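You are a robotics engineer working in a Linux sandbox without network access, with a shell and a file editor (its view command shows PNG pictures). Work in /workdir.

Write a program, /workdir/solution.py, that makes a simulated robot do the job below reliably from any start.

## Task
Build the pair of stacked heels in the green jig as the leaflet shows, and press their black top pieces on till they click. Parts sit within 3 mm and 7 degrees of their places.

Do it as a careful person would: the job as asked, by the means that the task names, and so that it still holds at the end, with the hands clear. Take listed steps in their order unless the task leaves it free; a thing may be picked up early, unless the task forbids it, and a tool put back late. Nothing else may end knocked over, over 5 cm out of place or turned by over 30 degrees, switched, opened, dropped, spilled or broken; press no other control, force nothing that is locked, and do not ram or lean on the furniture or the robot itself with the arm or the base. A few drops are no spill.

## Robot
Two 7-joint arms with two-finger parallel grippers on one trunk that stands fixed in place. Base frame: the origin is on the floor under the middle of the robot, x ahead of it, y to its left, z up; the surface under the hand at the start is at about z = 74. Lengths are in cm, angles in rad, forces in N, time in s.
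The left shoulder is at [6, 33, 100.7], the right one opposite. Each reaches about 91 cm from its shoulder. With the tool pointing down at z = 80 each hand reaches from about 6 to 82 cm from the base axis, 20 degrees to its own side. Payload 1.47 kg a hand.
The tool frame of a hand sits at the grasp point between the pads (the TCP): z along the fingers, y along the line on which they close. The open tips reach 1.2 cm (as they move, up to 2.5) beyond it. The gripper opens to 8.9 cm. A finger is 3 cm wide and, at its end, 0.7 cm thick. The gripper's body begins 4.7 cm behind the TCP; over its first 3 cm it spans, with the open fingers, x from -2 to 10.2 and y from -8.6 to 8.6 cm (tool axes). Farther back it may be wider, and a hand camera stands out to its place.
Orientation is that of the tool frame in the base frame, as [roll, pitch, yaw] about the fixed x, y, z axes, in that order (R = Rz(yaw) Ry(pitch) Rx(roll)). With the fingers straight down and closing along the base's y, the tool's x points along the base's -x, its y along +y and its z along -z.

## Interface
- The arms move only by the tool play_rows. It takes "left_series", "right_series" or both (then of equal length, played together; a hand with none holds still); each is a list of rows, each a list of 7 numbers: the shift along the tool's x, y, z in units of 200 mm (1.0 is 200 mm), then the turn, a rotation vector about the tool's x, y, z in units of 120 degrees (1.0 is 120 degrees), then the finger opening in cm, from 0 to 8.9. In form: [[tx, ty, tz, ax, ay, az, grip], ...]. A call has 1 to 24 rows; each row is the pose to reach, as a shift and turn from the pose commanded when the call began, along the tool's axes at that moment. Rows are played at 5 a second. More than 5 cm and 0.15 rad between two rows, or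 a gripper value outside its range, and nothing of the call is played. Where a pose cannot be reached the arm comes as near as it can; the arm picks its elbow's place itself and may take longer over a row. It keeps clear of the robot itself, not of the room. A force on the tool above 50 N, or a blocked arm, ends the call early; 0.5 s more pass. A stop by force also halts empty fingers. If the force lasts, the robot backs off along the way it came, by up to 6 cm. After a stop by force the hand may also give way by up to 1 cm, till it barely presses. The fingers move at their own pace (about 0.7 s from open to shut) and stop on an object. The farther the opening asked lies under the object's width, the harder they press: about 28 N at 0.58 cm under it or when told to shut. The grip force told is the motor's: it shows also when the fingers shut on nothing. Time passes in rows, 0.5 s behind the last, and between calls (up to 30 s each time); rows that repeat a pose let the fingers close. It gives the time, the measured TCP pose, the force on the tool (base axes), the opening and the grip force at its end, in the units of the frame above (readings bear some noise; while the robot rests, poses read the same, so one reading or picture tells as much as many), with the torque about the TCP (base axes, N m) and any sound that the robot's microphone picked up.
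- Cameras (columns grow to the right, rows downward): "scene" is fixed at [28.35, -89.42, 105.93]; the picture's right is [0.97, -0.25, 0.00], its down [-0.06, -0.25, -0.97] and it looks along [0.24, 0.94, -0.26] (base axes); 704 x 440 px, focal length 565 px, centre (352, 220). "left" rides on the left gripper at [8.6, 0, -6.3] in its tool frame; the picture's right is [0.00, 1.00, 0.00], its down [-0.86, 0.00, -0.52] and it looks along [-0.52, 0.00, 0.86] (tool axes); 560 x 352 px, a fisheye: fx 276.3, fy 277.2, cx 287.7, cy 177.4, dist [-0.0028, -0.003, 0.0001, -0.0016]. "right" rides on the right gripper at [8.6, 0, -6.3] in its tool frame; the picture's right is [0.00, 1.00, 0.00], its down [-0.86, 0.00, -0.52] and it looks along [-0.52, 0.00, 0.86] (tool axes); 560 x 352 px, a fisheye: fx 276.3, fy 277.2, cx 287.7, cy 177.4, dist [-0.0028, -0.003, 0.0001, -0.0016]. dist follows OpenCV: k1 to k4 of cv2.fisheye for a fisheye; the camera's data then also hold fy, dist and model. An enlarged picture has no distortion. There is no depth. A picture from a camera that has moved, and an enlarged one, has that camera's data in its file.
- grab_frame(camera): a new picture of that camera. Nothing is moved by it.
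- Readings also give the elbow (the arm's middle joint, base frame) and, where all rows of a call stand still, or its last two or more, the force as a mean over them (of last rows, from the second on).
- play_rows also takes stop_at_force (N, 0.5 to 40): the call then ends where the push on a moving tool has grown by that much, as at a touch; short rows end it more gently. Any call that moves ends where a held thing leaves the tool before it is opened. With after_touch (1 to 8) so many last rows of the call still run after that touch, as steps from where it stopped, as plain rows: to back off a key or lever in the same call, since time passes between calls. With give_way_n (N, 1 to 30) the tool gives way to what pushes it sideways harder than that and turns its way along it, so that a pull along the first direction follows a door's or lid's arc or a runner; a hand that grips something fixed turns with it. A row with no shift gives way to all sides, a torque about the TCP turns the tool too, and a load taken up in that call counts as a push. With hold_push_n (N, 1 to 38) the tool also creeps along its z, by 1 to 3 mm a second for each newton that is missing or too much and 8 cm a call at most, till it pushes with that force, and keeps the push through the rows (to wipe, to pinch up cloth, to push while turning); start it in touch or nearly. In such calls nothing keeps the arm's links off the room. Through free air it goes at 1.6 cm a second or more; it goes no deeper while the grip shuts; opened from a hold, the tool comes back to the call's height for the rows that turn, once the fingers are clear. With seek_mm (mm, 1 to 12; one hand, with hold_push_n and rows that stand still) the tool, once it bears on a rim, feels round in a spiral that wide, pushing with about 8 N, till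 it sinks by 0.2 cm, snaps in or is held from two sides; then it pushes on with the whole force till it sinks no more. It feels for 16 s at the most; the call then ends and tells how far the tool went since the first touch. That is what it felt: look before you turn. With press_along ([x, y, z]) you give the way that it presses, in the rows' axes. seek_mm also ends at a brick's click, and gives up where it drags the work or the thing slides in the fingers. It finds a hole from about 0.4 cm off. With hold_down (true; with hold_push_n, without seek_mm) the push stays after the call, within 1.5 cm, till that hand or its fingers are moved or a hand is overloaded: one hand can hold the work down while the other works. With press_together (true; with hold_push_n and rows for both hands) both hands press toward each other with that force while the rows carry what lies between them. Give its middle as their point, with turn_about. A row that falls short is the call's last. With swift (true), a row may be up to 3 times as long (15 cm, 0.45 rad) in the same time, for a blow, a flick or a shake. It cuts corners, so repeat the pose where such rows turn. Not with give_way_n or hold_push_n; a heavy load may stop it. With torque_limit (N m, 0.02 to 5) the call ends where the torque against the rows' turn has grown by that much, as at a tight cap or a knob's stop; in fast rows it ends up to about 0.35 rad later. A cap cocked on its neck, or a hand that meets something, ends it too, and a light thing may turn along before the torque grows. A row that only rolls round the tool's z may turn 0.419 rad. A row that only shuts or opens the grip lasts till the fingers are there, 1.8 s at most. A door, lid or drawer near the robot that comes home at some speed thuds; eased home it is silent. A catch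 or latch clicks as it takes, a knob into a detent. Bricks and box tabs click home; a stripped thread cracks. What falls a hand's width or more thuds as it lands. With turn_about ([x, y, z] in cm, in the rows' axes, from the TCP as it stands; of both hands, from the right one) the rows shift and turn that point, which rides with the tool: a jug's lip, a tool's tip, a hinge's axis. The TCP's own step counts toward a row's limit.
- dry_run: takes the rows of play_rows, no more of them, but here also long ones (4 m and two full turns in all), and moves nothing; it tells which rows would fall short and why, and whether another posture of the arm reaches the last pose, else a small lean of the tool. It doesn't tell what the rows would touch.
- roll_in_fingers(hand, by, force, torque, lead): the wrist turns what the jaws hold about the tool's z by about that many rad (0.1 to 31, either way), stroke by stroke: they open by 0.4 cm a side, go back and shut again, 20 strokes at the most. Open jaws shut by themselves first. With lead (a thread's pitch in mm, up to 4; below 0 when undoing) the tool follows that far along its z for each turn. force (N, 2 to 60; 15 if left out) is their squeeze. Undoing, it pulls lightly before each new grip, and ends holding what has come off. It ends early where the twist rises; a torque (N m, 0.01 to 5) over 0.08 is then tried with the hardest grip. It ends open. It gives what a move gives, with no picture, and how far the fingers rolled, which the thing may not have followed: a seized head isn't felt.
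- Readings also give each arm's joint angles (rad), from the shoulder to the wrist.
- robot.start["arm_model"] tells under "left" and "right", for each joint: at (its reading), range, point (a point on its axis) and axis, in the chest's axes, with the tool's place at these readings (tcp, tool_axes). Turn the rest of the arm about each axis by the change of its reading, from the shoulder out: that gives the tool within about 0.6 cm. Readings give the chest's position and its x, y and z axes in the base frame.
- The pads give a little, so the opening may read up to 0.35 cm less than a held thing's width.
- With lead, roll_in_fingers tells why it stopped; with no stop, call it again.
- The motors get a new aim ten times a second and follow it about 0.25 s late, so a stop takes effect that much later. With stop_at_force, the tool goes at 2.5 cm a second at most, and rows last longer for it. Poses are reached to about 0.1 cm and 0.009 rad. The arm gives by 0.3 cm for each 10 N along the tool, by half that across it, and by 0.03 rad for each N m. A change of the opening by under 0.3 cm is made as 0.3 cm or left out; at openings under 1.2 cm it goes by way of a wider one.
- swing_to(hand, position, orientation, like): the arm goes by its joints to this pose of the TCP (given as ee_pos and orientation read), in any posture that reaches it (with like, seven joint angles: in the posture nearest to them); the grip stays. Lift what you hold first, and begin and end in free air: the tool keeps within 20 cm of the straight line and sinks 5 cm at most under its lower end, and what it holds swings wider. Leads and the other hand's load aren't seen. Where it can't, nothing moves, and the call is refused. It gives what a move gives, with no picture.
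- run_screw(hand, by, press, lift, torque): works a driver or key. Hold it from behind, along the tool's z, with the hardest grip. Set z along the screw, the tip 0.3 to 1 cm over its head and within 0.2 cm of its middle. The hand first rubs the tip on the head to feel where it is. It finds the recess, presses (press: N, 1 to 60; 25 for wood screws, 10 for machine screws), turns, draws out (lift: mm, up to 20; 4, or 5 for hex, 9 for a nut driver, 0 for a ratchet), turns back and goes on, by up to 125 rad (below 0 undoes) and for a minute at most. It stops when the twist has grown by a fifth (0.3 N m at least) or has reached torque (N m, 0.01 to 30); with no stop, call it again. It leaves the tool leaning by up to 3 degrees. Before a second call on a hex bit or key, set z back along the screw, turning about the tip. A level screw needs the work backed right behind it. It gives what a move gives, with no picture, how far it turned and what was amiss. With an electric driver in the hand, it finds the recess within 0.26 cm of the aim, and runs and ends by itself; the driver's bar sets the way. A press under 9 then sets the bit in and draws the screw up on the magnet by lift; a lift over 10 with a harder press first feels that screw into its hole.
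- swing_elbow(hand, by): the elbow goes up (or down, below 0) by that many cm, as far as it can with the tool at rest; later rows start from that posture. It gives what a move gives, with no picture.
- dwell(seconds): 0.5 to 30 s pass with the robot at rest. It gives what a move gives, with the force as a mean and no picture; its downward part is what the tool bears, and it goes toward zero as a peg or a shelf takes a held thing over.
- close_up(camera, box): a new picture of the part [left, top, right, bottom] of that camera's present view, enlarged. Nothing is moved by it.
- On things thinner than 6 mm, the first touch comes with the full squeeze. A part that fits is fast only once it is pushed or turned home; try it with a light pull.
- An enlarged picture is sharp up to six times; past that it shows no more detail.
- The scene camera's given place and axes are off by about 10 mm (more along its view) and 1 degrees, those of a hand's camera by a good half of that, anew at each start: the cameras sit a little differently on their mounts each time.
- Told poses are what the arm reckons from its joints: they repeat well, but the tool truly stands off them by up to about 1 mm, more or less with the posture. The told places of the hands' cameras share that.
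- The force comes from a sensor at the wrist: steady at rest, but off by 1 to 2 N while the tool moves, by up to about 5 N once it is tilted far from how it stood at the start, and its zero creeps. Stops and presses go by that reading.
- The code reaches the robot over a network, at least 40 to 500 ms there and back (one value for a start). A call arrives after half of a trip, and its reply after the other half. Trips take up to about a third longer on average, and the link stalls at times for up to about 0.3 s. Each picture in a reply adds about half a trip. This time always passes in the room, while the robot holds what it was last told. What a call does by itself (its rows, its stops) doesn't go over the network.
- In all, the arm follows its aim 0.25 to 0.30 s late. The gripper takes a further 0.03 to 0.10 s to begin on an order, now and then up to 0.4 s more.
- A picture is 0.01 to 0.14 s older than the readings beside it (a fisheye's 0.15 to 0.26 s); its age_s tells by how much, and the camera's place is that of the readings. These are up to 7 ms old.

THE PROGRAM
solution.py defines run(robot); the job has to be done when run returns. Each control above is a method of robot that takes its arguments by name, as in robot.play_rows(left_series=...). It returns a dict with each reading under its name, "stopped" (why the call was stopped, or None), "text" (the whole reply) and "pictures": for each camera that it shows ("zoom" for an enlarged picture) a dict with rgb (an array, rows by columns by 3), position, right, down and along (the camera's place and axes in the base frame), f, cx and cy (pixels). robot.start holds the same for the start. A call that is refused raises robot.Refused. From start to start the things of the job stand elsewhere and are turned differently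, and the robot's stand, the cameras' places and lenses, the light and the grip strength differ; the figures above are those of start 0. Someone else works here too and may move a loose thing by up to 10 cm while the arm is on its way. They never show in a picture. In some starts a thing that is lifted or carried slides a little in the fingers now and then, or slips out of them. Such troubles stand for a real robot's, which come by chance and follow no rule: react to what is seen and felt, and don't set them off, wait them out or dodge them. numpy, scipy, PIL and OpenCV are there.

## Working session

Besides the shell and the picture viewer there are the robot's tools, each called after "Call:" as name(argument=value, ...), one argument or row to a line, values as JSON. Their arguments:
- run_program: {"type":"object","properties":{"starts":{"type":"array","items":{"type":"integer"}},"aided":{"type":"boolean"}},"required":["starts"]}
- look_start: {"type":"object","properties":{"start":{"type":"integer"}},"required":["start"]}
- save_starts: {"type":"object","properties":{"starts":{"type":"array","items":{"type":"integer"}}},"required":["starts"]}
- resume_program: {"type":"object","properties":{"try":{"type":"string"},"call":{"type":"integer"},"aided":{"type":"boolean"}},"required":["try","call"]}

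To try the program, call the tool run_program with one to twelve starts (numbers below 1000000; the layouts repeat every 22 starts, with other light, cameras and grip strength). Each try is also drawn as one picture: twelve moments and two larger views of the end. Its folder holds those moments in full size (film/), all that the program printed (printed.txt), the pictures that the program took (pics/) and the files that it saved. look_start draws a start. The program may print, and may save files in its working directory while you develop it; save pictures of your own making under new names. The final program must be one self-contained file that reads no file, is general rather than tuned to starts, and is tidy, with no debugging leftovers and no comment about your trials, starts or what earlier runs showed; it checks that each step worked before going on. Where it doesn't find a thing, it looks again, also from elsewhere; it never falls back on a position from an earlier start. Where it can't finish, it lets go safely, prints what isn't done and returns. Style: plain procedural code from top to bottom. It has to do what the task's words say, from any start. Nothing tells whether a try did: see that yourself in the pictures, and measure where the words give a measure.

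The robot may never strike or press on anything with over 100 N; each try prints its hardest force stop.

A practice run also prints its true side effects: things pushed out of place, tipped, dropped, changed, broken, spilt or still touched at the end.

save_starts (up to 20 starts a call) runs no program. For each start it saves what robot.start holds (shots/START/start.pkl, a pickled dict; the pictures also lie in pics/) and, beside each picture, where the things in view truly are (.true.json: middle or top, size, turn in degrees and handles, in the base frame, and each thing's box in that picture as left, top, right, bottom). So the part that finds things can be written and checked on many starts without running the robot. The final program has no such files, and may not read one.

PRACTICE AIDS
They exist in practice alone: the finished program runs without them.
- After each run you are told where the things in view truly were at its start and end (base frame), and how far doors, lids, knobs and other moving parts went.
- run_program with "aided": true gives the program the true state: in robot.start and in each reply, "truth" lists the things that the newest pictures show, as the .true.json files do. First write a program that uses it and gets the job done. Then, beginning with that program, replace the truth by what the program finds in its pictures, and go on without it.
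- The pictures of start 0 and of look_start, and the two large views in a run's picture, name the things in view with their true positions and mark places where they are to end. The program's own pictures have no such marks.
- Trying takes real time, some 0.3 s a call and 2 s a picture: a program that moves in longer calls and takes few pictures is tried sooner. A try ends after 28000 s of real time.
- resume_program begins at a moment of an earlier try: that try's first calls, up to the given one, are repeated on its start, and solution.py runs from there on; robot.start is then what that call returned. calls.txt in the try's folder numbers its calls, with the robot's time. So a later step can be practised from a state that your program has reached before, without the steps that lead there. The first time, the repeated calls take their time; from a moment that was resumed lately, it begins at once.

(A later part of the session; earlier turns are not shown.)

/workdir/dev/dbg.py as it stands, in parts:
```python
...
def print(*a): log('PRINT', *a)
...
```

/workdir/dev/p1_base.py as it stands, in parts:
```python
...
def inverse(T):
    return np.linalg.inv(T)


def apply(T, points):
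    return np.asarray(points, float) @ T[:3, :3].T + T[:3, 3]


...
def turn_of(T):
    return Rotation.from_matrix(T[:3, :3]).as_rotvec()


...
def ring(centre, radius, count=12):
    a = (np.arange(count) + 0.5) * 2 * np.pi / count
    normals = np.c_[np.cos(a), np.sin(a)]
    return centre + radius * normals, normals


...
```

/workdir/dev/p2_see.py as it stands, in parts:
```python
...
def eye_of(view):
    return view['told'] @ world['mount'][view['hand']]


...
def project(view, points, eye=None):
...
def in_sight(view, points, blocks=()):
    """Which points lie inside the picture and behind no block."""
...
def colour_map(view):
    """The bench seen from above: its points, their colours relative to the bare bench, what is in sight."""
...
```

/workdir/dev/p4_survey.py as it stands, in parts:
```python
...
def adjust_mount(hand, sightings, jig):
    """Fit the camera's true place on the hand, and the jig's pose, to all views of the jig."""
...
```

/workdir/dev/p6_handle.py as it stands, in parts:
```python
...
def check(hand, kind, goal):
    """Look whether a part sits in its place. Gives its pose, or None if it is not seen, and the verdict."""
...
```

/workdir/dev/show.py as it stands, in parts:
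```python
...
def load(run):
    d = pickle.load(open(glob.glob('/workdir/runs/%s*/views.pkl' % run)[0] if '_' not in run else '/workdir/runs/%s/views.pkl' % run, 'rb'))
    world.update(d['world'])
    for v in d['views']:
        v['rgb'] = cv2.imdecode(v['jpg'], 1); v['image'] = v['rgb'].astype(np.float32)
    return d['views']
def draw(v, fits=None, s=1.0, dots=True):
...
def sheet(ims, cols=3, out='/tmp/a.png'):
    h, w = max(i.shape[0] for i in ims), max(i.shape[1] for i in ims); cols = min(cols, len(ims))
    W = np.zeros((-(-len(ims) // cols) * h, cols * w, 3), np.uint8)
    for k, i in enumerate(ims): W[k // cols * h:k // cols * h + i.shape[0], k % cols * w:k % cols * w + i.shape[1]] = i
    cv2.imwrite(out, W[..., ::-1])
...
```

Call:
resume_program(
  try="011_start3",
  call=256,
  aided=true,
)

```text
start 3: the program ran to its end; ended at 661 s after 22 calls; force stops 0; side effects: heel small1 is still touched; heel top2 is still touched; picture: runs/014_start3/film.png
truly, at the start (base frame, cm): heel seat middle [41.4, -3.9, 74.7], turned -82.0 degrees; heel dowel middle [73.2, 10.7, 76.9], turned -64.0 degrees; heel dowel middle [75.4, 6.2, 76.9], turned -64.0 degrees; heel lift middle [42.7, -17.0, 74.5], turned 165.0 degrees; heel lift middle [50.8, -17.3, 74.5], turned -15.0 degrees; heel lift middle [74.1, -14.1, 74.5], turned -104.0 degrees; heel seat middle [73.0, -26.7, 74.7], turned 157.0 degrees; heel dowel middle [65.9, -35.3, 76.9], turned -82.0 degrees; heel dowel middle [66.6, -40.2, 76.9], turned -82.0 degrees; heel lift middle [48.1, -31.3, 74.5], turned 22.0 degrees; heel lift middle [57.0, -37.2, 74.5], turned -115.0 degrees; heel lift middle [67.6, -49.4, 74.5], turned 81.0 degrees; top piece middle [65.5,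 24.3, 74.5], turned 12.0 degrees; top piece middle [34.8, -47.0, 74.5], turned -107.0 degrees
truly, at the end (base frame, cm): heel seat middle [61.3, -9.0, 75.7], turned -90.0 degrees; heel lift middle [61.3, -9.0, 77.0], turned -89.0 degrees; heel lift middle [61.2, -9.0, 78.0], turned -90.0 degrees; heel lift middle [61.1, -20.9, 79.0], turned -91.0 degrees; heel seat middle [61.3, -20.9, 75.7], turned -90.0 degrees; heel lift middle [61.3, -21.0, 77.0], turned -90.0 degrees; heel lift middle [61.2, -21.0, 78.0], turned -91.0 degrees; heel lift middle [61.1, -9.0, 79.0], turned -91.0 degrees; top piece middle [61.0, -9.0, 80.2], turned -90.0 degrees; top piece middle [61.0, -20.9, 80.0], turned -93.0 degrees; dowel holder middle [66.3, -37.8, 75.0], turned -82.0 degrees; leaflet middle [94.3, -26.5, 87.3], turned -98.0 degrees; dowel holder middle [74.3, 8.5, 75.0], turned -64.0 degrees
go [61.12, -21.15, 82.08] [-0.1, -0.1, -0.3] 5.12 []
    [('seat', [61.3, -21.0], -90.0, 75.0), ('iece', [61.1, -21.0], -92.0, 79.7)]
go [61.16, -21.11, 82.04] [-0.8, -0.1, 1.0] 5.12 ["stopped in row 10 (right hand)..he commanded pose now lies on the row's line, as far along as the tool got"]
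    [('seat', [61.4, -21.0], -90.0, 75.0), ('iece', [61.2, -21.0], -92.0, 79.7)]
go [61.08, -21.16, 82.21] [0.4, -0.1, -0.3] 5.12 []
    [('seat', [61.3, -21.0], -90.0, 75.0), ('iece', [61.1, -21.0], -92.0, 79.9)]
go [61.07, -21.21, 81.98] [0.3, 0.1, 1.2] 5.12 ["stopped in row 12 (right hand)..he commanded pose now lies on the row's line, as far along as the tool got"]
    [('seat', [61.3, -21.0], -90.0, 75.0), ('iece', [61.1, -21.1], -92.0, 79.6)]
go [60.9, -21.16, 82.15] [0.5, -0.1, -0.3] 5.12 []
    [('seat', [61.2, -21.1], -90.0, 75.0), ('iece', [60.9, -21.0], -92.0, 79.8)]
go [61.02, -21.1, 81.96] [0.0, -0.7, 1.7] 5.12 ["stopped in row 13 (right hand)..he commanded pose now lies on the row's line, as far along as the tool got"]
    [('seat', [61.3, -21.0], -91.0, 75.0), ('iece', [61.0, -21.0], -92.0, 79.6)]
go [60.8, -21.05, 82.13] [0.8, -0.1, -0.5] 5.12 []
    [('seat', [61.1, -20.9], -90.0, 75.0), ('iece', [60.8, -20.9], -92.0, 79.8)]
go [60.9, -21.05, 81.96] [-0.3, -0.2, 1.4] 5.12 ["stopped in row 13 (right hand)..he commanded pose now lies on the row's line, as far along as the tool got"]
    [('seat', [61.2, -20.9], -90.0, 75.0), ('iece', [60.9, -20.9], -92.0, 79.6)]
20 [61.03, -21.08, 81.9] [-1.8, -1.3, 20.3] 5.12 []
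    [('seat', [61.3, -20.9], -89.0, 75.0), ('iece', [61.1, -20.9], -92.0, 79.6)]
30 [61.04, -21.11, 81.71] [-1.1, -1.1, 29.5] 5.07 ['heard: snap..']
    [('seat', [61.3, -20.9], -90.0, 75.0), ('iece', [61.0, -21.0], -92.0, 79.5)]
38 [61.01, -21.09, 81.65] [0.1, -1.4, 36.8] 5.07 []
    [('seat', [61.3, -20.9], -90.0, 75.0), ('iece', [61.0, -20.9], -93.0, 79.5)]
```

```bash
cd /workdir
grep -E "placed brown|load brown|feel brown|place \[\('seat'.*tip" runs/011_start11/log.txt | cut -c1-170; grep -E "load seat|feel seat|pocket" runs/011_start0/log.txt | cut -c1-150; cat runs/011_start*/log.txt | grep " feel " | awk '{print $4,$5}' | sort | uniq -c; python3 - <<'E'
import sys; sys.path.insert(0,'/workdir/dev'); sys.argv=['x']
from show import *
V={v['n']:v for v in load('011_start0')}; a=[draw(V[n]) for n in (71,81) if n in V]
V={v['n']:v for v in load('011_start11')}; a+=[draw(V[175])]
sheet(a,3)
E
```

```text
[150 394] load brown (0.08 -0.01 0.07 | -0.2 0.3 -0.4) ['0.78'] [('heel lift', [61.1, -26.1, 82.1], -90.0, 0)]
[150 394] place [('seat', '(61.34 -21.07 76.48 ', '0.90'), ('tip', '(60.98 -19.95 79.97 ', '0.86'), ('tip', '(60.93 -22.14 79.97 ', '0.81')]
[153 402] feel brown False [0.09 0.06 3.58]
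[155 405] load brown (0.64 -0.02 -0.12 | -0.2 -0.1 -0.2) ['0.42', '0.78'] [('heel lift', [61.2, -26.7, 81.9], -90.0, 1)]
[155 405] place [('seat', '(61.31 -21.06 76.46 ', '0.92'), ('tip', '(60.92 -19.93 79.97 ', '0.86'), ('tip', '(60.89 -22.13 79.97 ', '0.80')]
[158 416] feel brown True [0.06 0.02 0.01]
[161 420] placed brown True False (61.30 -21.04 77.48 | 0.0 0.0 -90.9) (61.39 -21.06 77.51 | 0.0 1.7 -90.7) [('heel dowel', [60.9, -19.9, 77.7], -179.0, 0), ('heel seat',
[169 441] load brown (0.15 0.03 -0.11 | 0.1 1.6 -0.5) ['0.75'] [('heel lift', [61.1, -14.1, 82.0], -90.0, 1)]
[169 441] place [('seat', '(61.31 -9.15 76.49 |', '0.93'), ('tip', '(60.93 -8.04 79.98 |', '0.87'), ('tip', '(60.92 -10.23 79.98 ', '0.82')]
[172 452] feel brown True [ 0.06 -0.    0.04]
[175 456] placed brown False False (61.32 -9.14 77.48 | 0.0 0.0 -90.1) (61.32 -9.02 77.32 | 2.6 -11.4 -88.9) [('heel seat', [61.3, -9.1, 75.7], -90.0, 0), ('heel dowel', 
[56 162] load seat (0.04 0.03 -0.15 | -0.2 0.3 -0.2) ['0.89'] [('heel seat', [61.3, 1.0, 82.2], -90.0, 0)]
[56 162] place [('pocket', '(61.16 6.00 75.33 | ', '0.77')]
[59 172] feel seat True [ 0.02 -0.01  0.02]
[71 200] load seat (0.40 0.06 -0.14 | -0.0 2.3 -1.1) ['0.38', '0.82'] [('heel seat', [61.3, -1.3, 82.1], -91.0, 2)]
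[71 200] place [('pocket', '(61.23 -5.88 75.50 |', '0.63')]
[73 209] feel seat False [-0.02  0.07  0.45]
[75 212] load seat (-0.00 0.01 -0.01 | -0.1 0.0 -0.0) ['0.85'] [('heel seat', [61.1, -1.0, 82.3], -90.0, 0)]
[75 212] place [('pocket', '(61.23 -5.93 75.50 |', '0.67')]
[78 222] feel seat True [0.   0.   0.02]
      1 brown False
      4 brown True
      8 dowel True
      2 red True
      1 seat False
      7 seat True
      2 tan True
      2 top True
```

View /tmp/a.png

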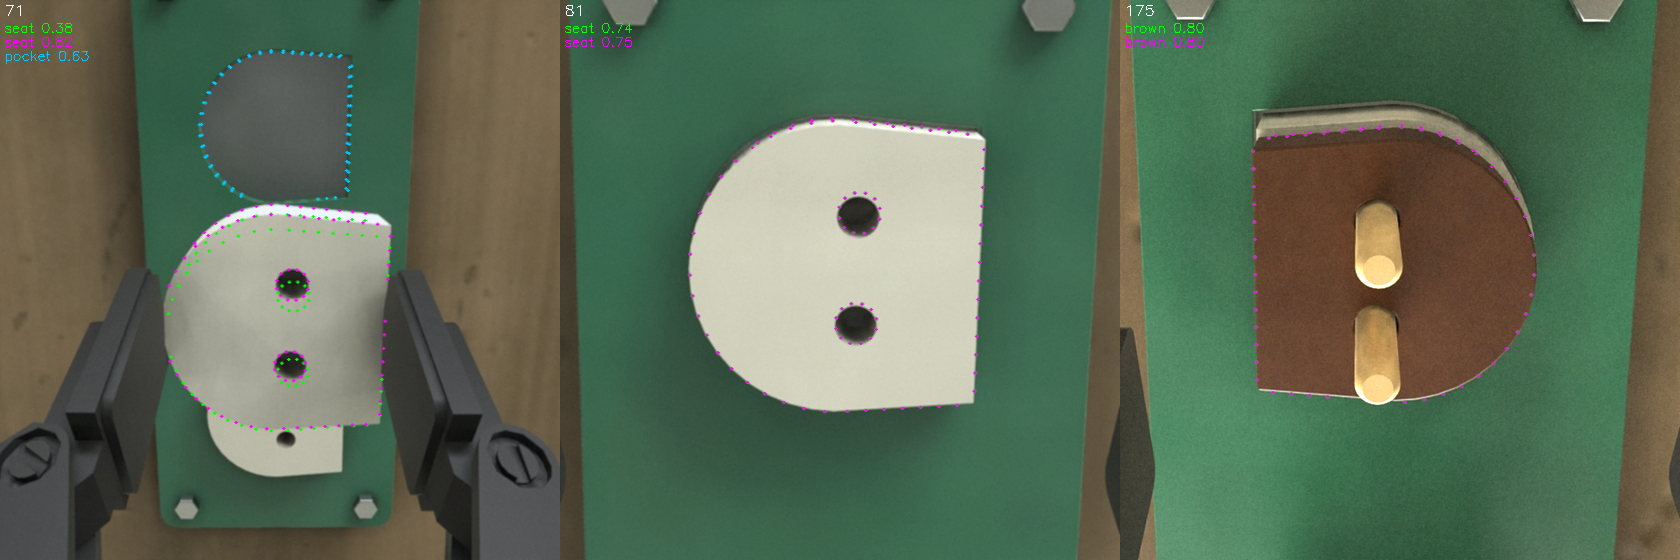

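```bash
cd /workdir
cat > dev/t_cal.py <<'E'
import sys; sys.path.insert(0,'/workdir/dev'); runs=sys.argv[1:]; sys.argv=['x']
from show import *
exec(open('/workdir/dev/p4_survey.py').read())
np.set_printoptions(precision=2, suppress=True, linewidth=200)
for run in runs:
    V=load(run)
    for hand in HANDS:
        S=[]
        for v in V:
            if v['hand']==hand and v['n']<48:
                f=[f for f in v['fits'] if f[0]=='jig' and f[2]>0.5]
                if f: S.append((v, inverse(f[-1][5])@f[-1][1], f[-1][2]))
        m,j=adjust_mount(hand,[s[:2] for s in S],world['jigs'][hand])
        print(run,hand,m[:3,3],j[:3,3],'was',world['jigs'][hand][:3,3])
        if len(runs)==1:
            for v,T,s in S:
                X=inverse(j)@v['told']@m@T; print('   ',v['n'],'%.2f'%s,X[:3,3],np.degrees(turn_of(X)),'%.0f'%np.linalg.norm(T[:3,3]))
E
python3 dev/t_cal.py 009_start6
python3 - <<'E'
import sys; sys.path.insert(0,'/workdir/dev'); sys.argv=['x']
from show import *
np.set_printoptions(precision=2, suppress=True, linewidth=200)
for run in ('009_start1','009_start6','009_start11','011_start3','011_start11'):
    V=load(run); out=[]; col=[]
    for k,v in enumerate(V):
        for f in v['fits']:
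            if f[0]=='holder' and v['n']>48 and v.get('model')!='fisheye' and f[2]>.6:
                for x in HOLDER_HOLES:
                    def b(r):
                        P=apply(f[1],np.c_[ring((x,0),r)[0],np.zeros(12)]); uv=project(v,P,f[5]); 
                        return np.median(map_coordinates(v['image'].sum(2),uv.T[::-1]-.5,order=1)), in_sight(v,P).all()
                    if b(.2)[1]: out.append(round(b(.2)[0]/b(1.2)[0],2))
    print(run,sorted(out))
    for v in V:
        if v.get('model')=='fisheye' and v['n']<20:
            pts,rel,seen=colour_map(v); e=eye_of(v)[:3,3]
            for t in v['truth'] or []:
                if 'heel dowel' in t['name']:
                    c=np.array(t['centre'])+(0,0,1.0); g=e+(c-e)*(e[2]-74.8)/(e[2]-c[2]); i=np.round((g[:2]-pts[0,0,:2])/CELL).astype(int)
                    if (i>=0).all() and (i<len(pts)).all() and seen[tuple(i)]: col.append(rel[tuple(i)])
    print('   dowel',np.median(col,0),np.std(col,0),len(col))
E
```

```text
009_start6 left [-0.31  0.09  0.25] [66.38 -5.16 75.83] was [66.38 -5.16 75.83]
    5 0.77 [-0.1  -0.25  0.09] [0.05 0.14 0.24] 45
    7 0.79 [-0.01  0.07 -0.13] [ 0.43 -0.14 -0.02] 40
    35 0.83 [ 0.01  0.02 -0.04] [ 0.11 -0.32  0.03] 25
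    37 0.84 [ 0.01 -0.02  0.05] [ 0.55 -0.28  0.02] 19
    39 0.75 [-0.05  0.06  0.03] [ 0.21 -0.39  0.01] 15
    41 0.81 [ 0.03 -0.02  0.02] [ 0.39 -0.38 -0.01] 23
    43 0.76 [-0.06  0.01 -0.02] [-0.39 -0.61 -0.04] 16
    45 0.67 [-0.02 -0.04  0.03] [ 0.41 -0.45 -0.1 ] 17
009_start6 right [-0.31 -0.14  0.05] [66.23 -4.99 75.46] was [66.23 -4.99 75.46]
    15 0.72 [-0.08 -0.05 -0.03] [ 0.41 -1.02 -0.51] 43
    17 0.72 [0.01 0.01 0.  ] [-0.22  0.28 -0.05] 37
    19 0.69 [-0.09  0.02 -0.11] [-0.89 -0.44  0.18] 51
    22 0.73 [-0.02 -0.    0.02] [-0.11 -0.23 -0.1 ] 24
    24 0.75 [ 0.01 -0.03  0.  ] [ 0.42 -0.19 -0.07] 17
    26 0.73 [-0. -0.  0.] [ 0.18  0.   -0.02] 15
    28 0.79 [0.01 0.02 0.03] [ 0.23 -0.02 -0.01] 24
    30 0.77 [-0.01  0.01  0.  ] [ 0.2  -0.15  0.09] 19
    32 0.81 [-0.   -0.01 -0.  ] [-0.32 -0.15 -0.01] 20
009_start1 [np.float32(0.17), np.float32(0.72), np.float32(0.78), np.float32(0.82)]
   dowel [ 0.56 -0.01  0.07] [0.39 0.04 0.08] 16
009_start6 [np.float32(0.7), np.float32(0.73), np.float32(0.8), np.float32(1.15)]
   dowel [ 0.66 -0.01  0.05] [0.39 0.05 0.08] 12
009_start11 [np.float32(0.75), np.float32(0.82), np.float32(0.85), np.float32(1.5)]
   dowel [0.28 0.01 0.13] [0.37 0.04 0.08] 17
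011_start3 [np.float32(0.16), np.float32(0.68), np.float32(0.76), np.float32(0.77), np.float32(0.94), np.float32(1.0), np.float32(1.03)]
   dowel [0.39 0.01 0.1 ] [0.36 0.03 0.06] 13
011_start11 [np.float32(0.17), np.float32(0.71), np.float32(0.73), np.float32(0.74), np.float32(0.83), np.float32(0.87), np.float32(1.45)]
   dowel [0.24 0.03 0.15] [0.35 0.04 0.07] 15
```

```bash
cd /workdir; wc -l dev/*.py; cat dev/p1_base.py dev/p2_see.py
```

```text
   33 dev/col.py
   63 dev/dbg.py
   20 dev/e1.py
   10 dev/e2.py
   23 dev/e3.py
   12 dev/e4.py
  137 dev/e5.py
   22 dev/e6.py
   20 dev/geo1.py
   74 dev/geo2.py
   26 dev/lib0.py
   68 dev/lib1.py
   23 dev/mk_layouts.py
  171 dev/p1_base.py
  323 dev/p2_see.py
  165 dev/p3_move.py
  108 dev/p4_survey.py
  112 dev/p5_plan.py
  241 dev/p6_handle.py
   88 dev/p9_main.py
   19 dev/probe1.py
   30 dev/show.py
   17 dev/t_cal.py
   28 dev/t_find.py
   19 dev/t_plan.py
   26 dev/view1.py
 1878 total
"""Build a pair of stacked heels in the green jig, in the leaflet's order.

The hand cameras find the parts and are calibrated on the jig. Each part is taken, measured in
the fingers together with the place it goes to, lowered under a force guard and checked.
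Lengths are in cm and angles in rad; poses are 4 x 4 matrices in the robot's base frame.
"""
from itertools import product

import cv2
import numpy as np
from scipy.ndimage import gaussian_filter1d, map_coordinates
from scipy.optimize import least_squares, linear_sum_assignment
from scipy.spatial.transform import Rotation

# ---------------------------------------------------------------- the kit and the robot
# A layer's frame lies on its top face, at the centre of its round back, with y toward that back.
# A dowel's frame lies on its top end, the holder's and the jig's at the middle of the top face.
RADIUS = {'seat': 2.9, 'brown': 2.75, 'tan': 2.6, 'red': 2.45, 'top': 2.3}
HEIGHT = {'seat': 1.5, 'brown': 1.0, 'tan': 1.0, 'red': 1.0, 'top': 1.0,
          'dowel': 4.6, 'holder': 2.0, 'jig': 1.5}
LAYERS = list(RADIUS)
STEPS = ['seat', 'dowel', 'brown', 'tan', 'red', 'top']      # the leaflet's order
BREAST = 2.8                       # from the centre of the round back to the flat face
HOLES = ((-1.1, -0.4), (1.1, -0.4))
DOWEL_RADIUS, DOWEL_TIP, DOWEL_TAPER = 0.4, 0.275, 0.13
DOWEL_SUNK = 1.1                   # depth of the seat's holes
HOLDER_HALF, HOLDER_HOLES, HOLDER_SUNK = (5.0, 2.25), (-2.5, 2.5), 1.4
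JIG_HALF, POCKETS, POCKET_DEPTH, POCKET_PLAY = (12.5, 5.4), (-6.0, 6.0), 0.5, 0.1
LEAFLET_LEAN, LEAFLET_HALF = np.radians(30), 23.0

# Colours as log ratios to the bench beside them: brightness, red over green, green over blue.
COLOUR = {'seat': (0.70, -0.14, -0.18), 'brown': (-0.57, 0.18, 0.0), 'tan': (0.12, 0.17, 0.29),
          'red': (-0.48, 0.63, -0.14), 'top': (-0.98, -0.14, -0.20), 'holder': (0.29, 0.07, 0.14),
          'jig': (-0.2, -0.85, -0.05), 'bench': (0.0, 0.0, 0.0), 'shade': (-0.4, -0.02, -0.03)}

HANDS = ('left', 'right')
SIDE = {'left': 1, 'right': -1}
CAMERA_AT, CAMERA_TILT = np.array([8.6, 0, -6.3]), np.radians(31.1)
WRIST_BACK, WRIST_ASIDE, ARM_REACH = 24.7, 7.6, 64.4
MAX_TWIST = np.radians(165)
OPEN = 8.9
CARRY = 7.5                        # height above the bench that clears the holders and the heels
UP = np.array([0.0, 0.0, 1.0])

world = {}                         # the robot, its last reading and all that was found so far


class Trouble(Exception):
    """A step did not work out."""


# ---------------------------------------------------------------- geometry
def pose(shift=(0, 0, 0), turn=(0, 0, 0)):
    T = np.eye(4)
    T[:3, :3], T[:3, 3] = Rotation.from_rotvec(np.array(turn, float)).as_matrix(), shift
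    return T


def flat(x, y, z, yaw):
    return pose((x, y, z), (0, 0, yaw))


def inverse(T):
    return np.linalg.inv(T)


def apply(T, points):
    return np.asarray(points, float) @ T[:3, :3].T + T[:3, 3]


def raised(T, by):
    return pose((0, 0, by)) @ T


def turn_of(T):
    return Rotation.from_matrix(T[:3, :3]).as_rotvec()


def yaw_of(T):
    return np.arctan2(T[1, 0], T[0, 0])


def tilt_of(T):
    return np.arccos(np.clip(T[2, 2], -1, 1))


def wrap(angle):
    return (angle + np.pi) % (2 * np.pi) - np.pi


def heading(angle):
    return np.array([np.cos(angle), np.sin(angle), 0.0])


def apart(A, B):
    return np.linalg.norm(A[:2, 3] - B[:2, 3])


def tool_pose(point, azimuth, lean=0.0, at=(0, 0, 0)):
    """The tool with its camera toward azimuth, its fingers leaning that way, and `at` on point."""
    return (pose(point, (0, 0, azimuth)) @ pose(turn=(np.pi, 0, 0)) @ pose(turn=(0, lean, 0))
            @ pose(-np.array(at, float)))


def azimuth_of(T):
    return np.arctan2(T[0, 1], -T[1, 1])


def d_outline(radius, play=0.0):
    """Points and outward normals round a layer, or round a pocket with that play."""
    half = 0.925 * radius
    t = np.linspace(0.12, 0.9, 7)
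    a = np.linspace(0.06, np.pi - 0.06, 22)
    side = np.c_[half + (radius - half) * t, BREAST * (t - 1)]
    out = np.tile(np.array([BREAST, half - radius]) / np.hypot(BREAST, half - radius), (7, 1))
    arc = np.c_[np.cos(a), np.sin(a)]
    front = np.c_[np.linspace(-0.9, 0.9, 14) * half, np.full(14, -BREAST)]
    normals = np.vstack([out, arc, out * [-1, 1], np.tile([0, -1], (14, 1))])
    return np.vstack([side, radius * arc, side * [-1, 1], front]) + play * normals, normals


def box_outline(half, corner, spacing):
    points, normals = [], []
    for axis, sign in product((0, 1), (-1, 1)):
        span = half[1 - axis] - corner
        for along in np.linspace(-span, span, int(2 * span / spacing) + 1):
            points.append(np.roll([sign * half[axis], along], axis))
            normals.append(np.roll([sign, 0], axis))
    return np.array(points, float), np.array(normals, float)


def ring(centre, radius, count=12):
    a = (np.arange(count) + 0.5) * 2 * np.pi / count
    normals = np.c_[np.cos(a), np.sin(a)]
    return centre + radius * normals, normals


def footprint(kind):
    if kind in RADIUS:
        return d_outline(RADIUS[kind])
    if kind == 'dowel':
        return ring((0, 0), DOWEL_RADIUS)
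    return box_outline(JIG_HALF if kind == 'jig' else HOLDER_HALF, 0.6, 0.7 if kind == 'jig' else 0.4)


FOOTPRINT = {kind: footprint(kind) for kind in HEIGHT}


def beside(kind, T, points):
    """About how far points lie outside a thing's outline; below zero they are within it."""
    rim, normals = FOOTPRINT[kind]
    return (apply(inverse(T), points)[:, :2] @ normals.T - (rim * normals).sum(1)).max(1)


def outside(kind, T, points):
    """About how far points lie outside a thing and the room under it."""
    return np.maximum(beside(kind, T, points), apply(inverse(T), points)[:, 2])


def corners(kind, T, margin=0.0):
    """The corners of the box round a thing."""
    rim = FOOTPRINT[kind][0]
    low, high = np.r_[rim.min(0), -HEIGHT[kind]] - margin, np.r_[rim.max(0), 0] + margin
    return apply(T, list(product(*zip(low, high))))


def tip_length(gap):
    """How far the fingertips reach past the tool's point at an opening."""
    return np.interp(gap, (0, 1.5, 3, 4.5, 5.5, 6.5, 7.5, 8.9), (2.45, 2.51, 2.48, 2.33, 2.18, 1.94, 1.7, 1.2))


# ---------------------------------------------------------------- pictures
def make_view(picture, hand):
    told = np.eye(4)
    told[:3] = np.column_stack([picture[key] for key in ('right', 'down', 'along', 'position')])
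    view = dict(picture, hand=hand, told=told, image=picture['rgb'].astype(np.float32), blocks=[])
    if hand:
        view['tool'] = tool_now(hand)
        view['blocks'] = finger_blocks(view['tool'], gap_now(hand))
    return view


def eye_of(view):
    return view['told'] @ world['mount'][view['hand']]


def finger_blocks(tool, gap):
    """Boxes that hide what lies behind them: frame, low corner, high corner."""
    tip, blocks = tip_length(gap), []
    for half, thick, top, bottom in ((1.6, 0.9, 4.2, -0.1), (1.6, 1.5, 4.2, 0.7), (1.6, 4.5, 12, 3.4)):
        for side in (-1, 1):
            near, far = side * (gap / 2 - 0.05), side * (gap / 2 + thick)
            blocks.append((tool, (-half, min(near, far), tip - top), (half, max(near, far), tip - bottom)))
    return blocks


def block_of(kind, T, margin=0.15):
    box = corners(kind, np.eye(4), margin)
    return T, box[0], box[-1]


def project(view, points, eye=None):
    c = apply(inverse(eye_of(view) if eye is None else eye), points)
    if view.get('model') == 'fisheye':
        r = np.hypot(c[..., 0], c[..., 1]) + 1e-9
        angle = np.minimum(np.arctan2(r, c[..., 2]), 1.5)
        scale = angle * np.polyval([*view['dist'][::-1], 1], angle ** 2) / r
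    else:
        scale = 1 / np.maximum(c[..., 2], 1e-3)
    return c[..., :2] * scale[..., None] * (view['f'], view.get('fy', view['f'])) + (view['cx'], view['cy'])


def in_sight(view, points, blocks=()):
    """Which points lie inside the picture and behind no block."""
    uv, eye = project(view, points), eye_of(view)[:3, 3]
    seen = (uv > 4).all(-1) & (uv < np.array(view['rgb'].shape[1::-1]) - 4).all(-1)
    if view.get('model') == 'fisheye':
        seen &= np.hypot(uv[..., 0] - view['cx'], uv[..., 1] - view['cy']) < 0.95 * view['f']
    for T, low, high in [*view['blocks'], *blocks]:
        start = apply(inverse(T), eye)
        ray = apply(inverse(T), points) - start + 1e-9
        a, b = (low - start) / ray, (high - start) / ray
        seen &= np.maximum(np.minimum(a, b).max(-1), 0) > np.minimum(np.maximum(a, b).min(-1), 1)
    return seen


def wide_view(hand):
    reply = note(world['robot'].grab_frame(camera=hand))
    view = world['lens'][hand] = make_view(reply['pictures'][hand], hand)
    return view


def close_view(hand, points, margin=14):
    """An enlarged picture that holds the points."""
    lens = world['lens'][hand]
    eye = tool_now(hand) @ inverse(lens['tool']) @ eye_of(lens)
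    uv, size = project(lens, points, eye), lens['rgb'].shape[1::-1]
    box = np.r_[np.clip(uv.min(0) - margin, 0, np.subtract(size, 30)), np.clip(uv.max(0) + margin, 30, size)]
    reply = note(world['robot'].close_up(camera=hand, box=[int(v) for v in box]))
    return make_view(reply['pictures']['zoom'], hand)


# ---------------------------------------------------------------- fitting shapes to edges
def rim_edges(points, normals, depth):
    """The top edge of a wall and, where the wall has depth, its foot. Rows: point, tangent, facing."""
    zero = np.zeros((len(points), 1))
    tangents = np.hstack([-normals[:, 1:], normals[:, :1], zero])
    top = np.hstack([points, zero, tangents, 0 * tangents])
    foot = np.hstack([points, zero - depth, tangents, normals, zero])
    return np.vstack([top, foot]) if depth else top


def dowel_edges(eye, whole):
    """The outline of a dowel as seen from eye, in its own frame; or that of its top end alone."""
    length, distance, toward = HEIGHT['dowel'], np.hypot(eye[0], eye[1]) + 1e-9, np.arctan2(eye[1], eye[0])
    rows = []
    for side in (-1, 1):
        at = DOWEL_RADIUS * heading(toward + side * np.arccos(min(DOWEL_RADIUS / distance, 1)))
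        for depth in np.arange(0.25, length - 0.2 if whole else 1.6, 0.27):
            rows.append([[at[0], at[1], -depth, 0, 0, 1, 0, 0, 0]])
    for end, out in ((0, 1), (-length, -1))[:1 + whole]:
        beyond = out * (eye[2] - end)
        steep = abs(beyond) * (DOWEL_RADIUS - DOWEL_TIP) > distance * DOWEL_TAPER
        radius, z = (DOWEL_RADIUS, end - out * DOWEL_TAPER) if steep else (DOWEL_TIP, end)
        if beyond > 0:
            rows.append(rim_edges(*ring((0, 0), DOWEL_TIP, 16), 0) + np.eye(9)[2] * end)
        if steep or beyond <= 0:
            for a in toward + np.pi * (beyond > 0) + np.linspace(-1, 1, 9):
                rows.append([[*(radius * heading(a) + z * UP), *heading(a + np.pi / 2), 0, 0, 0]])
    return np.vstack(rows)


def shape_edges(kind, eye):
    if kind in ('dowel', 'tip'):
        return dowel_edges(eye, kind == 'dowel')
    if kind == 'holder':
        return rim_edges(*FOOTPRINT[kind], HEIGHT[kind])
    if kind in ('jig', 'pocket'):
        points, normals = d_outline(RADIUS['seat'], POCKET_PLAY)
        if kind == 'pocket':
            return rim_edges(points, -normals, POCKET_DEPTH)
        pockets = [rim_edges(points + (x, 0), -normals, POCKET_DEPTH) for x in POCKETS]
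        return np.vstack([rim_edges(*FOOTPRINT[kind], 0), *pockets])
    lift = kind not in ('seat', 'top')
    rows = [rim_edges(*d_outline(RADIUS[kind], -0.015 * lift), HEIGHT[kind] - 0.03 * lift)]
    if kind != 'top':
        rows += [rim_edges(*ring(hole, 0.435 if lift else 0.41), 0) for hole in HOLES]
    return np.vstack(rows)


def edge_scores(view, kind, guesses, blur):
    """How well the shape's edges lie on edges of the picture, for each guess at its pose."""
    guesses, eye = np.array(guesses), eye_of(view)[:3, 3]
    rows = shape_edges(kind, apply(inverse(guesses[len(guesses) // 2]), eye))
    points, tangents, walls = (np.einsum('gij,nj->gni', guesses[:, :3, :3], rows[:, k:k + 3]) for k in (0, 3, 6))
    points = points + guesses[:, None, :3, 3]
    uv = project(view, points)
    along = project(view, points + 0.02 * tangents) - uv
    along /= np.linalg.norm(along, axis=-1, keepdims=True) + 1e-9
    sigma = blur * view['f'] / np.linalg.norm(points.mean((0, 1)) - eye)
    soft = cv2.GaussianBlur(view['image'], (0, 0), max(1.0, sigma / 3))
    dx, dy = (cv2.Sobel(soft, cv2.CV_32F, *order) / 8 for order in ((1, 0), (0, 1)))
    xx, xy, yy = (dx * dx).sum(2), (dx * dy).sum(2), (dy * dy).sum(2)
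    level = xx + yy + (4.0 / max(1.0, sigma / 3)) ** 2
    cos2, sin2 = (map_coordinates(cv2.GaussianBlur(field / level, (0, 0), sigma), uv.T[::-1] - 0.5, order=1).T
                  for field in (xx - yy, 2 * xy))
    match = cos2 * (along[..., 1] ** 2 - along[..., 0] ** 2) - sin2 * 2 * along[..., 0] * along[..., 1]
    shown = ((walls * (eye - points)).sum(-1) >= 0) & in_sight(view, points)
    return (match * shown).sum(1) / (shown.sum(1) + 20)


def edges_near(view, kind, T, span, blocks):
    """For each visible edge point of the shape, the picture's three best edges across it."""
    eye = apply(inverse(T), eye_of(view)[:3, 3])
    rows = shape_edges(kind, eye)
    rows = rows[((eye - rows[:, :3]) * rows[:, 6:]).sum(1) >= 0]
    shown = in_sight(view, apply(T, rows[:, :3]), blocks)
    rows = rows[shown]
    uv = project(view, apply(T, rows[:, :3]))
    along = project(view, apply(T, rows[:, :3] + 0.02 * rows[:, 3:6])) - uv
    along /= np.linalg.norm(along, axis=1, keepdims=True) + 1e-9
    across = along[:, ::-1] * (1, -1)
    scale = view['f'] / np.linalg.norm(eye)
    steps = np.arange(-span * scale - 4, span * scale + 4.1, 0.5)
    grid = (uv[:, None, None] + steps[:, None, None] * across[:, None, None]
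            + np.array([-1.5, 0, 1.5])[:, None] * along[:, None, None] - 0.5)
    profile = np.stack([map_coordinates(view['image'][..., k], [grid[..., 1], grid[..., 0]], order=1,
                                        mode='nearest').mean(2) for k in range(3)], -1)
    slope = 2 * np.linalg.norm(gaussian_filter1d(profile, 1.6, axis=1, order=1), axis=2)
    before, here, after = slope[:, 3:-5], slope[:, 4:-4], slope[:, 5:-3]
    peaks = np.where((here > before) & (here >= after), here, 0)
    best = np.argsort(-peaks, axis=1)[:, :3]
    offsets = steps[4:-4] + 0.25 * (before - after) / np.minimum(before - 2 * here + after, -1e-6)
    strength = np.take_along_axis(peaks, best, 1)
    return dict(points=rows[:, :3], across=across, scale=scale, share=shown.mean(),
                found=(uv * across).sum(1)[:, None] + np.take_along_axis(offsets, best, 1),
                trust=strength ** 2 / (strength ** 2 + 9 + (0.25 * strength[:, :1]) ** 2))


def edge_misses(view, edges, T, width, eye=None):
    """Distances in cm from the shape's points to their likeliest edges, and weights for them."""
    at = (project(view, apply(T, edges['points']), eye) * edges['across']).sum(1)
    misses = (edges['found'] - at[:, None]) / edges['scale']
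    weights = edges['trust'] * np.exp(-0.5 * (misses / width) ** 2)
    best = weights.argmax(1)[:, None]
    return np.take_along_axis(misses, best, 1)[:, 0], np.take_along_axis(weights, best, 1)[:, 0]


def fit(view, kind, guess, spread, span=0.3, blocks=(), prior=None):
    """Refine a pose on the picture's edges. spread: how far it may lie from the prior, in its own axes.

    Gives the pose and the share of the visible outline that the picture bears out."""
    prior = guess if prior is None else prior
    off = inverse(prior) @ guess
    state, stiffness = np.r_[off[:3, 3], turn_of(off)], np.diag(1 / np.square(spread))
    for reach in (span, span / 2, span / 3):
        edges = edges_near(view, kind, prior @ pose(state[:3], state[3:]), reach, blocks)
        if len(edges['points']) < 12:
            return guess, 0.0
        finest = max(0.035, 0.8 / edges['scale'])
        for width in np.geomspace(max(reach / 2, finest), max(reach / 4, finest), 4):
            trials = [prior @ pose(s[:3], s[3:]) for s in state + np.vstack([np.zeros(6), 1e-4 * np.eye(6)])]
            at = np.array([(project(view, apply(T, edges['points'])) * edges['across']).sum(1) for T in trials])
            slopes = (at[1:] - at[0]) / 1e-4 / edges['scale']
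            misses, weights = edge_misses(view, edges, trials[0], width)
            pull = slopes * weights / finest ** 2
            state = state + np.linalg.solve(pull @ slopes.T + stiffness, pull @ misses - stiffness @ state)
    T = prior @ pose(state[:3], state[3:])
    return T, edge_misses(view, edges, T, finest)[1].mean() * min(1, edges['share'] / 0.35)


def search(view, kind, guesses, spread, step, blocks=(), keep=3):
    """The best fit from the likeliest few of many guesses that lie about step apart."""
    scores = edge_scores(view, kind, guesses, step / 2)
    fits = [fit(view, kind, guesses[k], spread, step, blocks) for k in np.argsort(-scores)[:keep]]
    return max(fits, key=lambda found: found[1])


# ---------------------------------------------------------------- finding things on the bench
CELL = 0.2
LYING = (1, 1, 0.1, 0.01, 0.01, 0.3)        # spread of a thing that lies flat at a known height


def log_colour(rgb):
    r, g, b = np.moveaxis(np.log(rgb + 3), -1, 0)
    return np.stack([(r + g + b) / 3, r - g, g - b], -1)


def colour_map(view):
    """The bench seen from above: its points, their colours relative to the bare bench, what is in sight."""
    if 'map' not in view:
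        eye = eye_of(view)[:3, 3]
        extent = min(45, 1.8 * (eye[2] - world['bench']))
        ticks = np.arange(-extent, extent, CELL)
        x, y = np.meshgrid(eye[0] + ticks, eye[1] + ticks, indexing='ij')
        points = np.stack([x, y, np.full_like(x, world['bench'] + 0.8)], -1)
        uv = (project(view, points) - 0.5).astype(np.float32)
        colour = log_colour(cv2.remap(cv2.GaussianBlur(view['image'], (0, 0), 1), uv, None, cv2.INTER_LINEAR))
        seen = in_sight(view, points) & (np.hypot(x - eye[0], y - eye[1]) < extent)
        wooden = seen & (colour[..., 1] > 0.05) & (colour[..., 2] > 0.15)
        bench = np.median(colour[wooden if wooden.sum() > 0.2 * seen.sum() else seen], axis=0)
        for slack in (1.5, 1.0):
            bare = seen & (np.abs(colour - bench) < slack * np.array([0.2, 0.06, 0.07])).all(-1)
            sums = cv2.blur(cv2.blur(np.dstack([colour, np.ones_like(x)]) * bare[..., None], (71, 71)), (71, 71))
            bench = (sums[..., :3] + 0.01 * bench) / (sums[..., 3:] + 0.01)
        view['map'] = points, colour - bench, seen
    return view['map']


def colour_names(relative):
    """Index into COLOUR of the nearest known colour."""
    return np.argmin([(((relative - tone) / (0.14, 0.06, 0.06)) ** 2).sum(-1) for tone in COLOUR.values()], axis=0)


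def patches(view, kind, least, most):
    """The patches of a kind's colour whose area in cm2 lies between least and most, as their points."""
    points, relative, seen = colour_map(view)
    if 'names' not in view:
        view['names'] = colour_names(relative)
    mask = (seen & (view['names'] == list(COLOUR).index(kind))).astype(np.uint8)
    mask = cv2.morphologyEx(mask, cv2.MORPH_OPEN, np.ones((3, 3), np.uint8))
    count, labels, stats, _ = cv2.connectedComponentsWithStats(mask)
    return [points[labels == k] for k in range(1, count) if least < stats[k, 4] * CELL ** 2 < most]


def long_axis(points):
    """Middle, direction, length and width of the box round some points."""
    centre, size, angle = cv2.minAreaRect(points[:, :2].astype(np.float32))
    return np.array(centre), np.radians(angle + 90 * (size[1] > size[0])), max(size), min(size)


def scatter(centre, z, yaws, reach, step):
    ticks = np.arange(-reach, reach + 1e-6, step)
    bases = [flat(centre[0], centre[1], z, yaw) for yaw in yaws]
    return [base + np.outer((dx, dy, 0, 0), (0, 0, 0, 1)) for base in bases for dx in ticks for dy in ticks]


def find_jig(view):
    found = []
    for patch in patches(view, 'jig', 120, 320):
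        centre, yaw, length, width = long_axis(patch)
        if 21 < length < 29 and 8.5 < width < 14:
            guesses = scatter(centre, world['bench'] + HEIGHT['jig'], (yaw, yaw + np.pi), 0.9, 0.3)
            found.append(search(view, 'jig', guesses, (1, 1, 1, 0.02, 0.02, 0.1), 0.6, keep=6))
    return max(found, key=lambda one: one[1], default=(None, 0.0))


def find_leaflet(views):
    """The middle of the leaflet's foot, with y pointing into its stand; None if it is not in sight."""
    rims = []
    for view in views:
        for patch in patches(view, 'seat', 60, 1e5):
            if apart(pose(patch.mean(0)), world['jig']) < 50 and patch[:, 0].min() > world['jig'][0, 3]:
                rims.append(patch)
    if not rims:
        return None
    points, best = np.vstack(rims)[::5], None
    for angle in np.radians(np.arange(-50, 51, 1)):
        depth = points @ heading(angle)
        near = np.percentile(depth, 0.3)
        foot = points[depth < near + 1.0] @ heading(angle + np.pi / 2)
        cover = len(np.unique(np.round(foot)))
        if best is None or (cover, len(foot)) > best[0]:
            middle = np.percentile(foot, (1, 99)).mean()
            best = (cover, len(foot)), near * heading(angle) + middle * heading(angle + np.pi / 2), angle
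    return flat(best[1][0], best[1][1], world['bench'], best[2] - np.pi / 2)


def before_leaflet(points):
    """About how far points lie outside the leaflet and its stand."""
    if world['leaflet'] is None:
        return np.full(len(points), 99.0)
    x, y, z = apply(inverse(world['leaflet']), points).T
    return np.maximum(np.abs(x) - LEAFLET_HALF, z * np.sin(LEAFLET_LEAN) - y * np.cos(LEAFLET_LEAN))


def find_things(view):
    """The layers and dowel holders that lie flat on the bench in a wide picture."""
    found, eye = [], eye_of(view)[:3, 3]
    for kind in (*LAYERS, 'holder'):
        for patch in patches(view, kind, *((22, 80) if kind == 'holder' else (9, 45))):
            centre, yaw, _, _ = long_axis(patch)
            middle = np.array([[*centre, world['bench'] + 0.2]])
            if before_leaflet(middle)[0] < 0.5 or beside('jig', world['jig'], middle)[0] < 0:
                continue
            if kind == 'holder':
                centre = centre + (eye[:2] - centre) * 0.8 / (eye[2] - world['bench'])
            yaws = yaw + np.array([-0.1, 0, 0.1]) if kind == 'holder' else np.arange(30) * np.pi / 15
            T, support = search(view, kind, scatter(centre, world['bench'] + HEIGHT[kind], yaws, 0.8, 0.4), LYING, 0.5)
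            if support > 0.4:
                found.append(dict(kind=kind, T=T, support=support))
    return found
```

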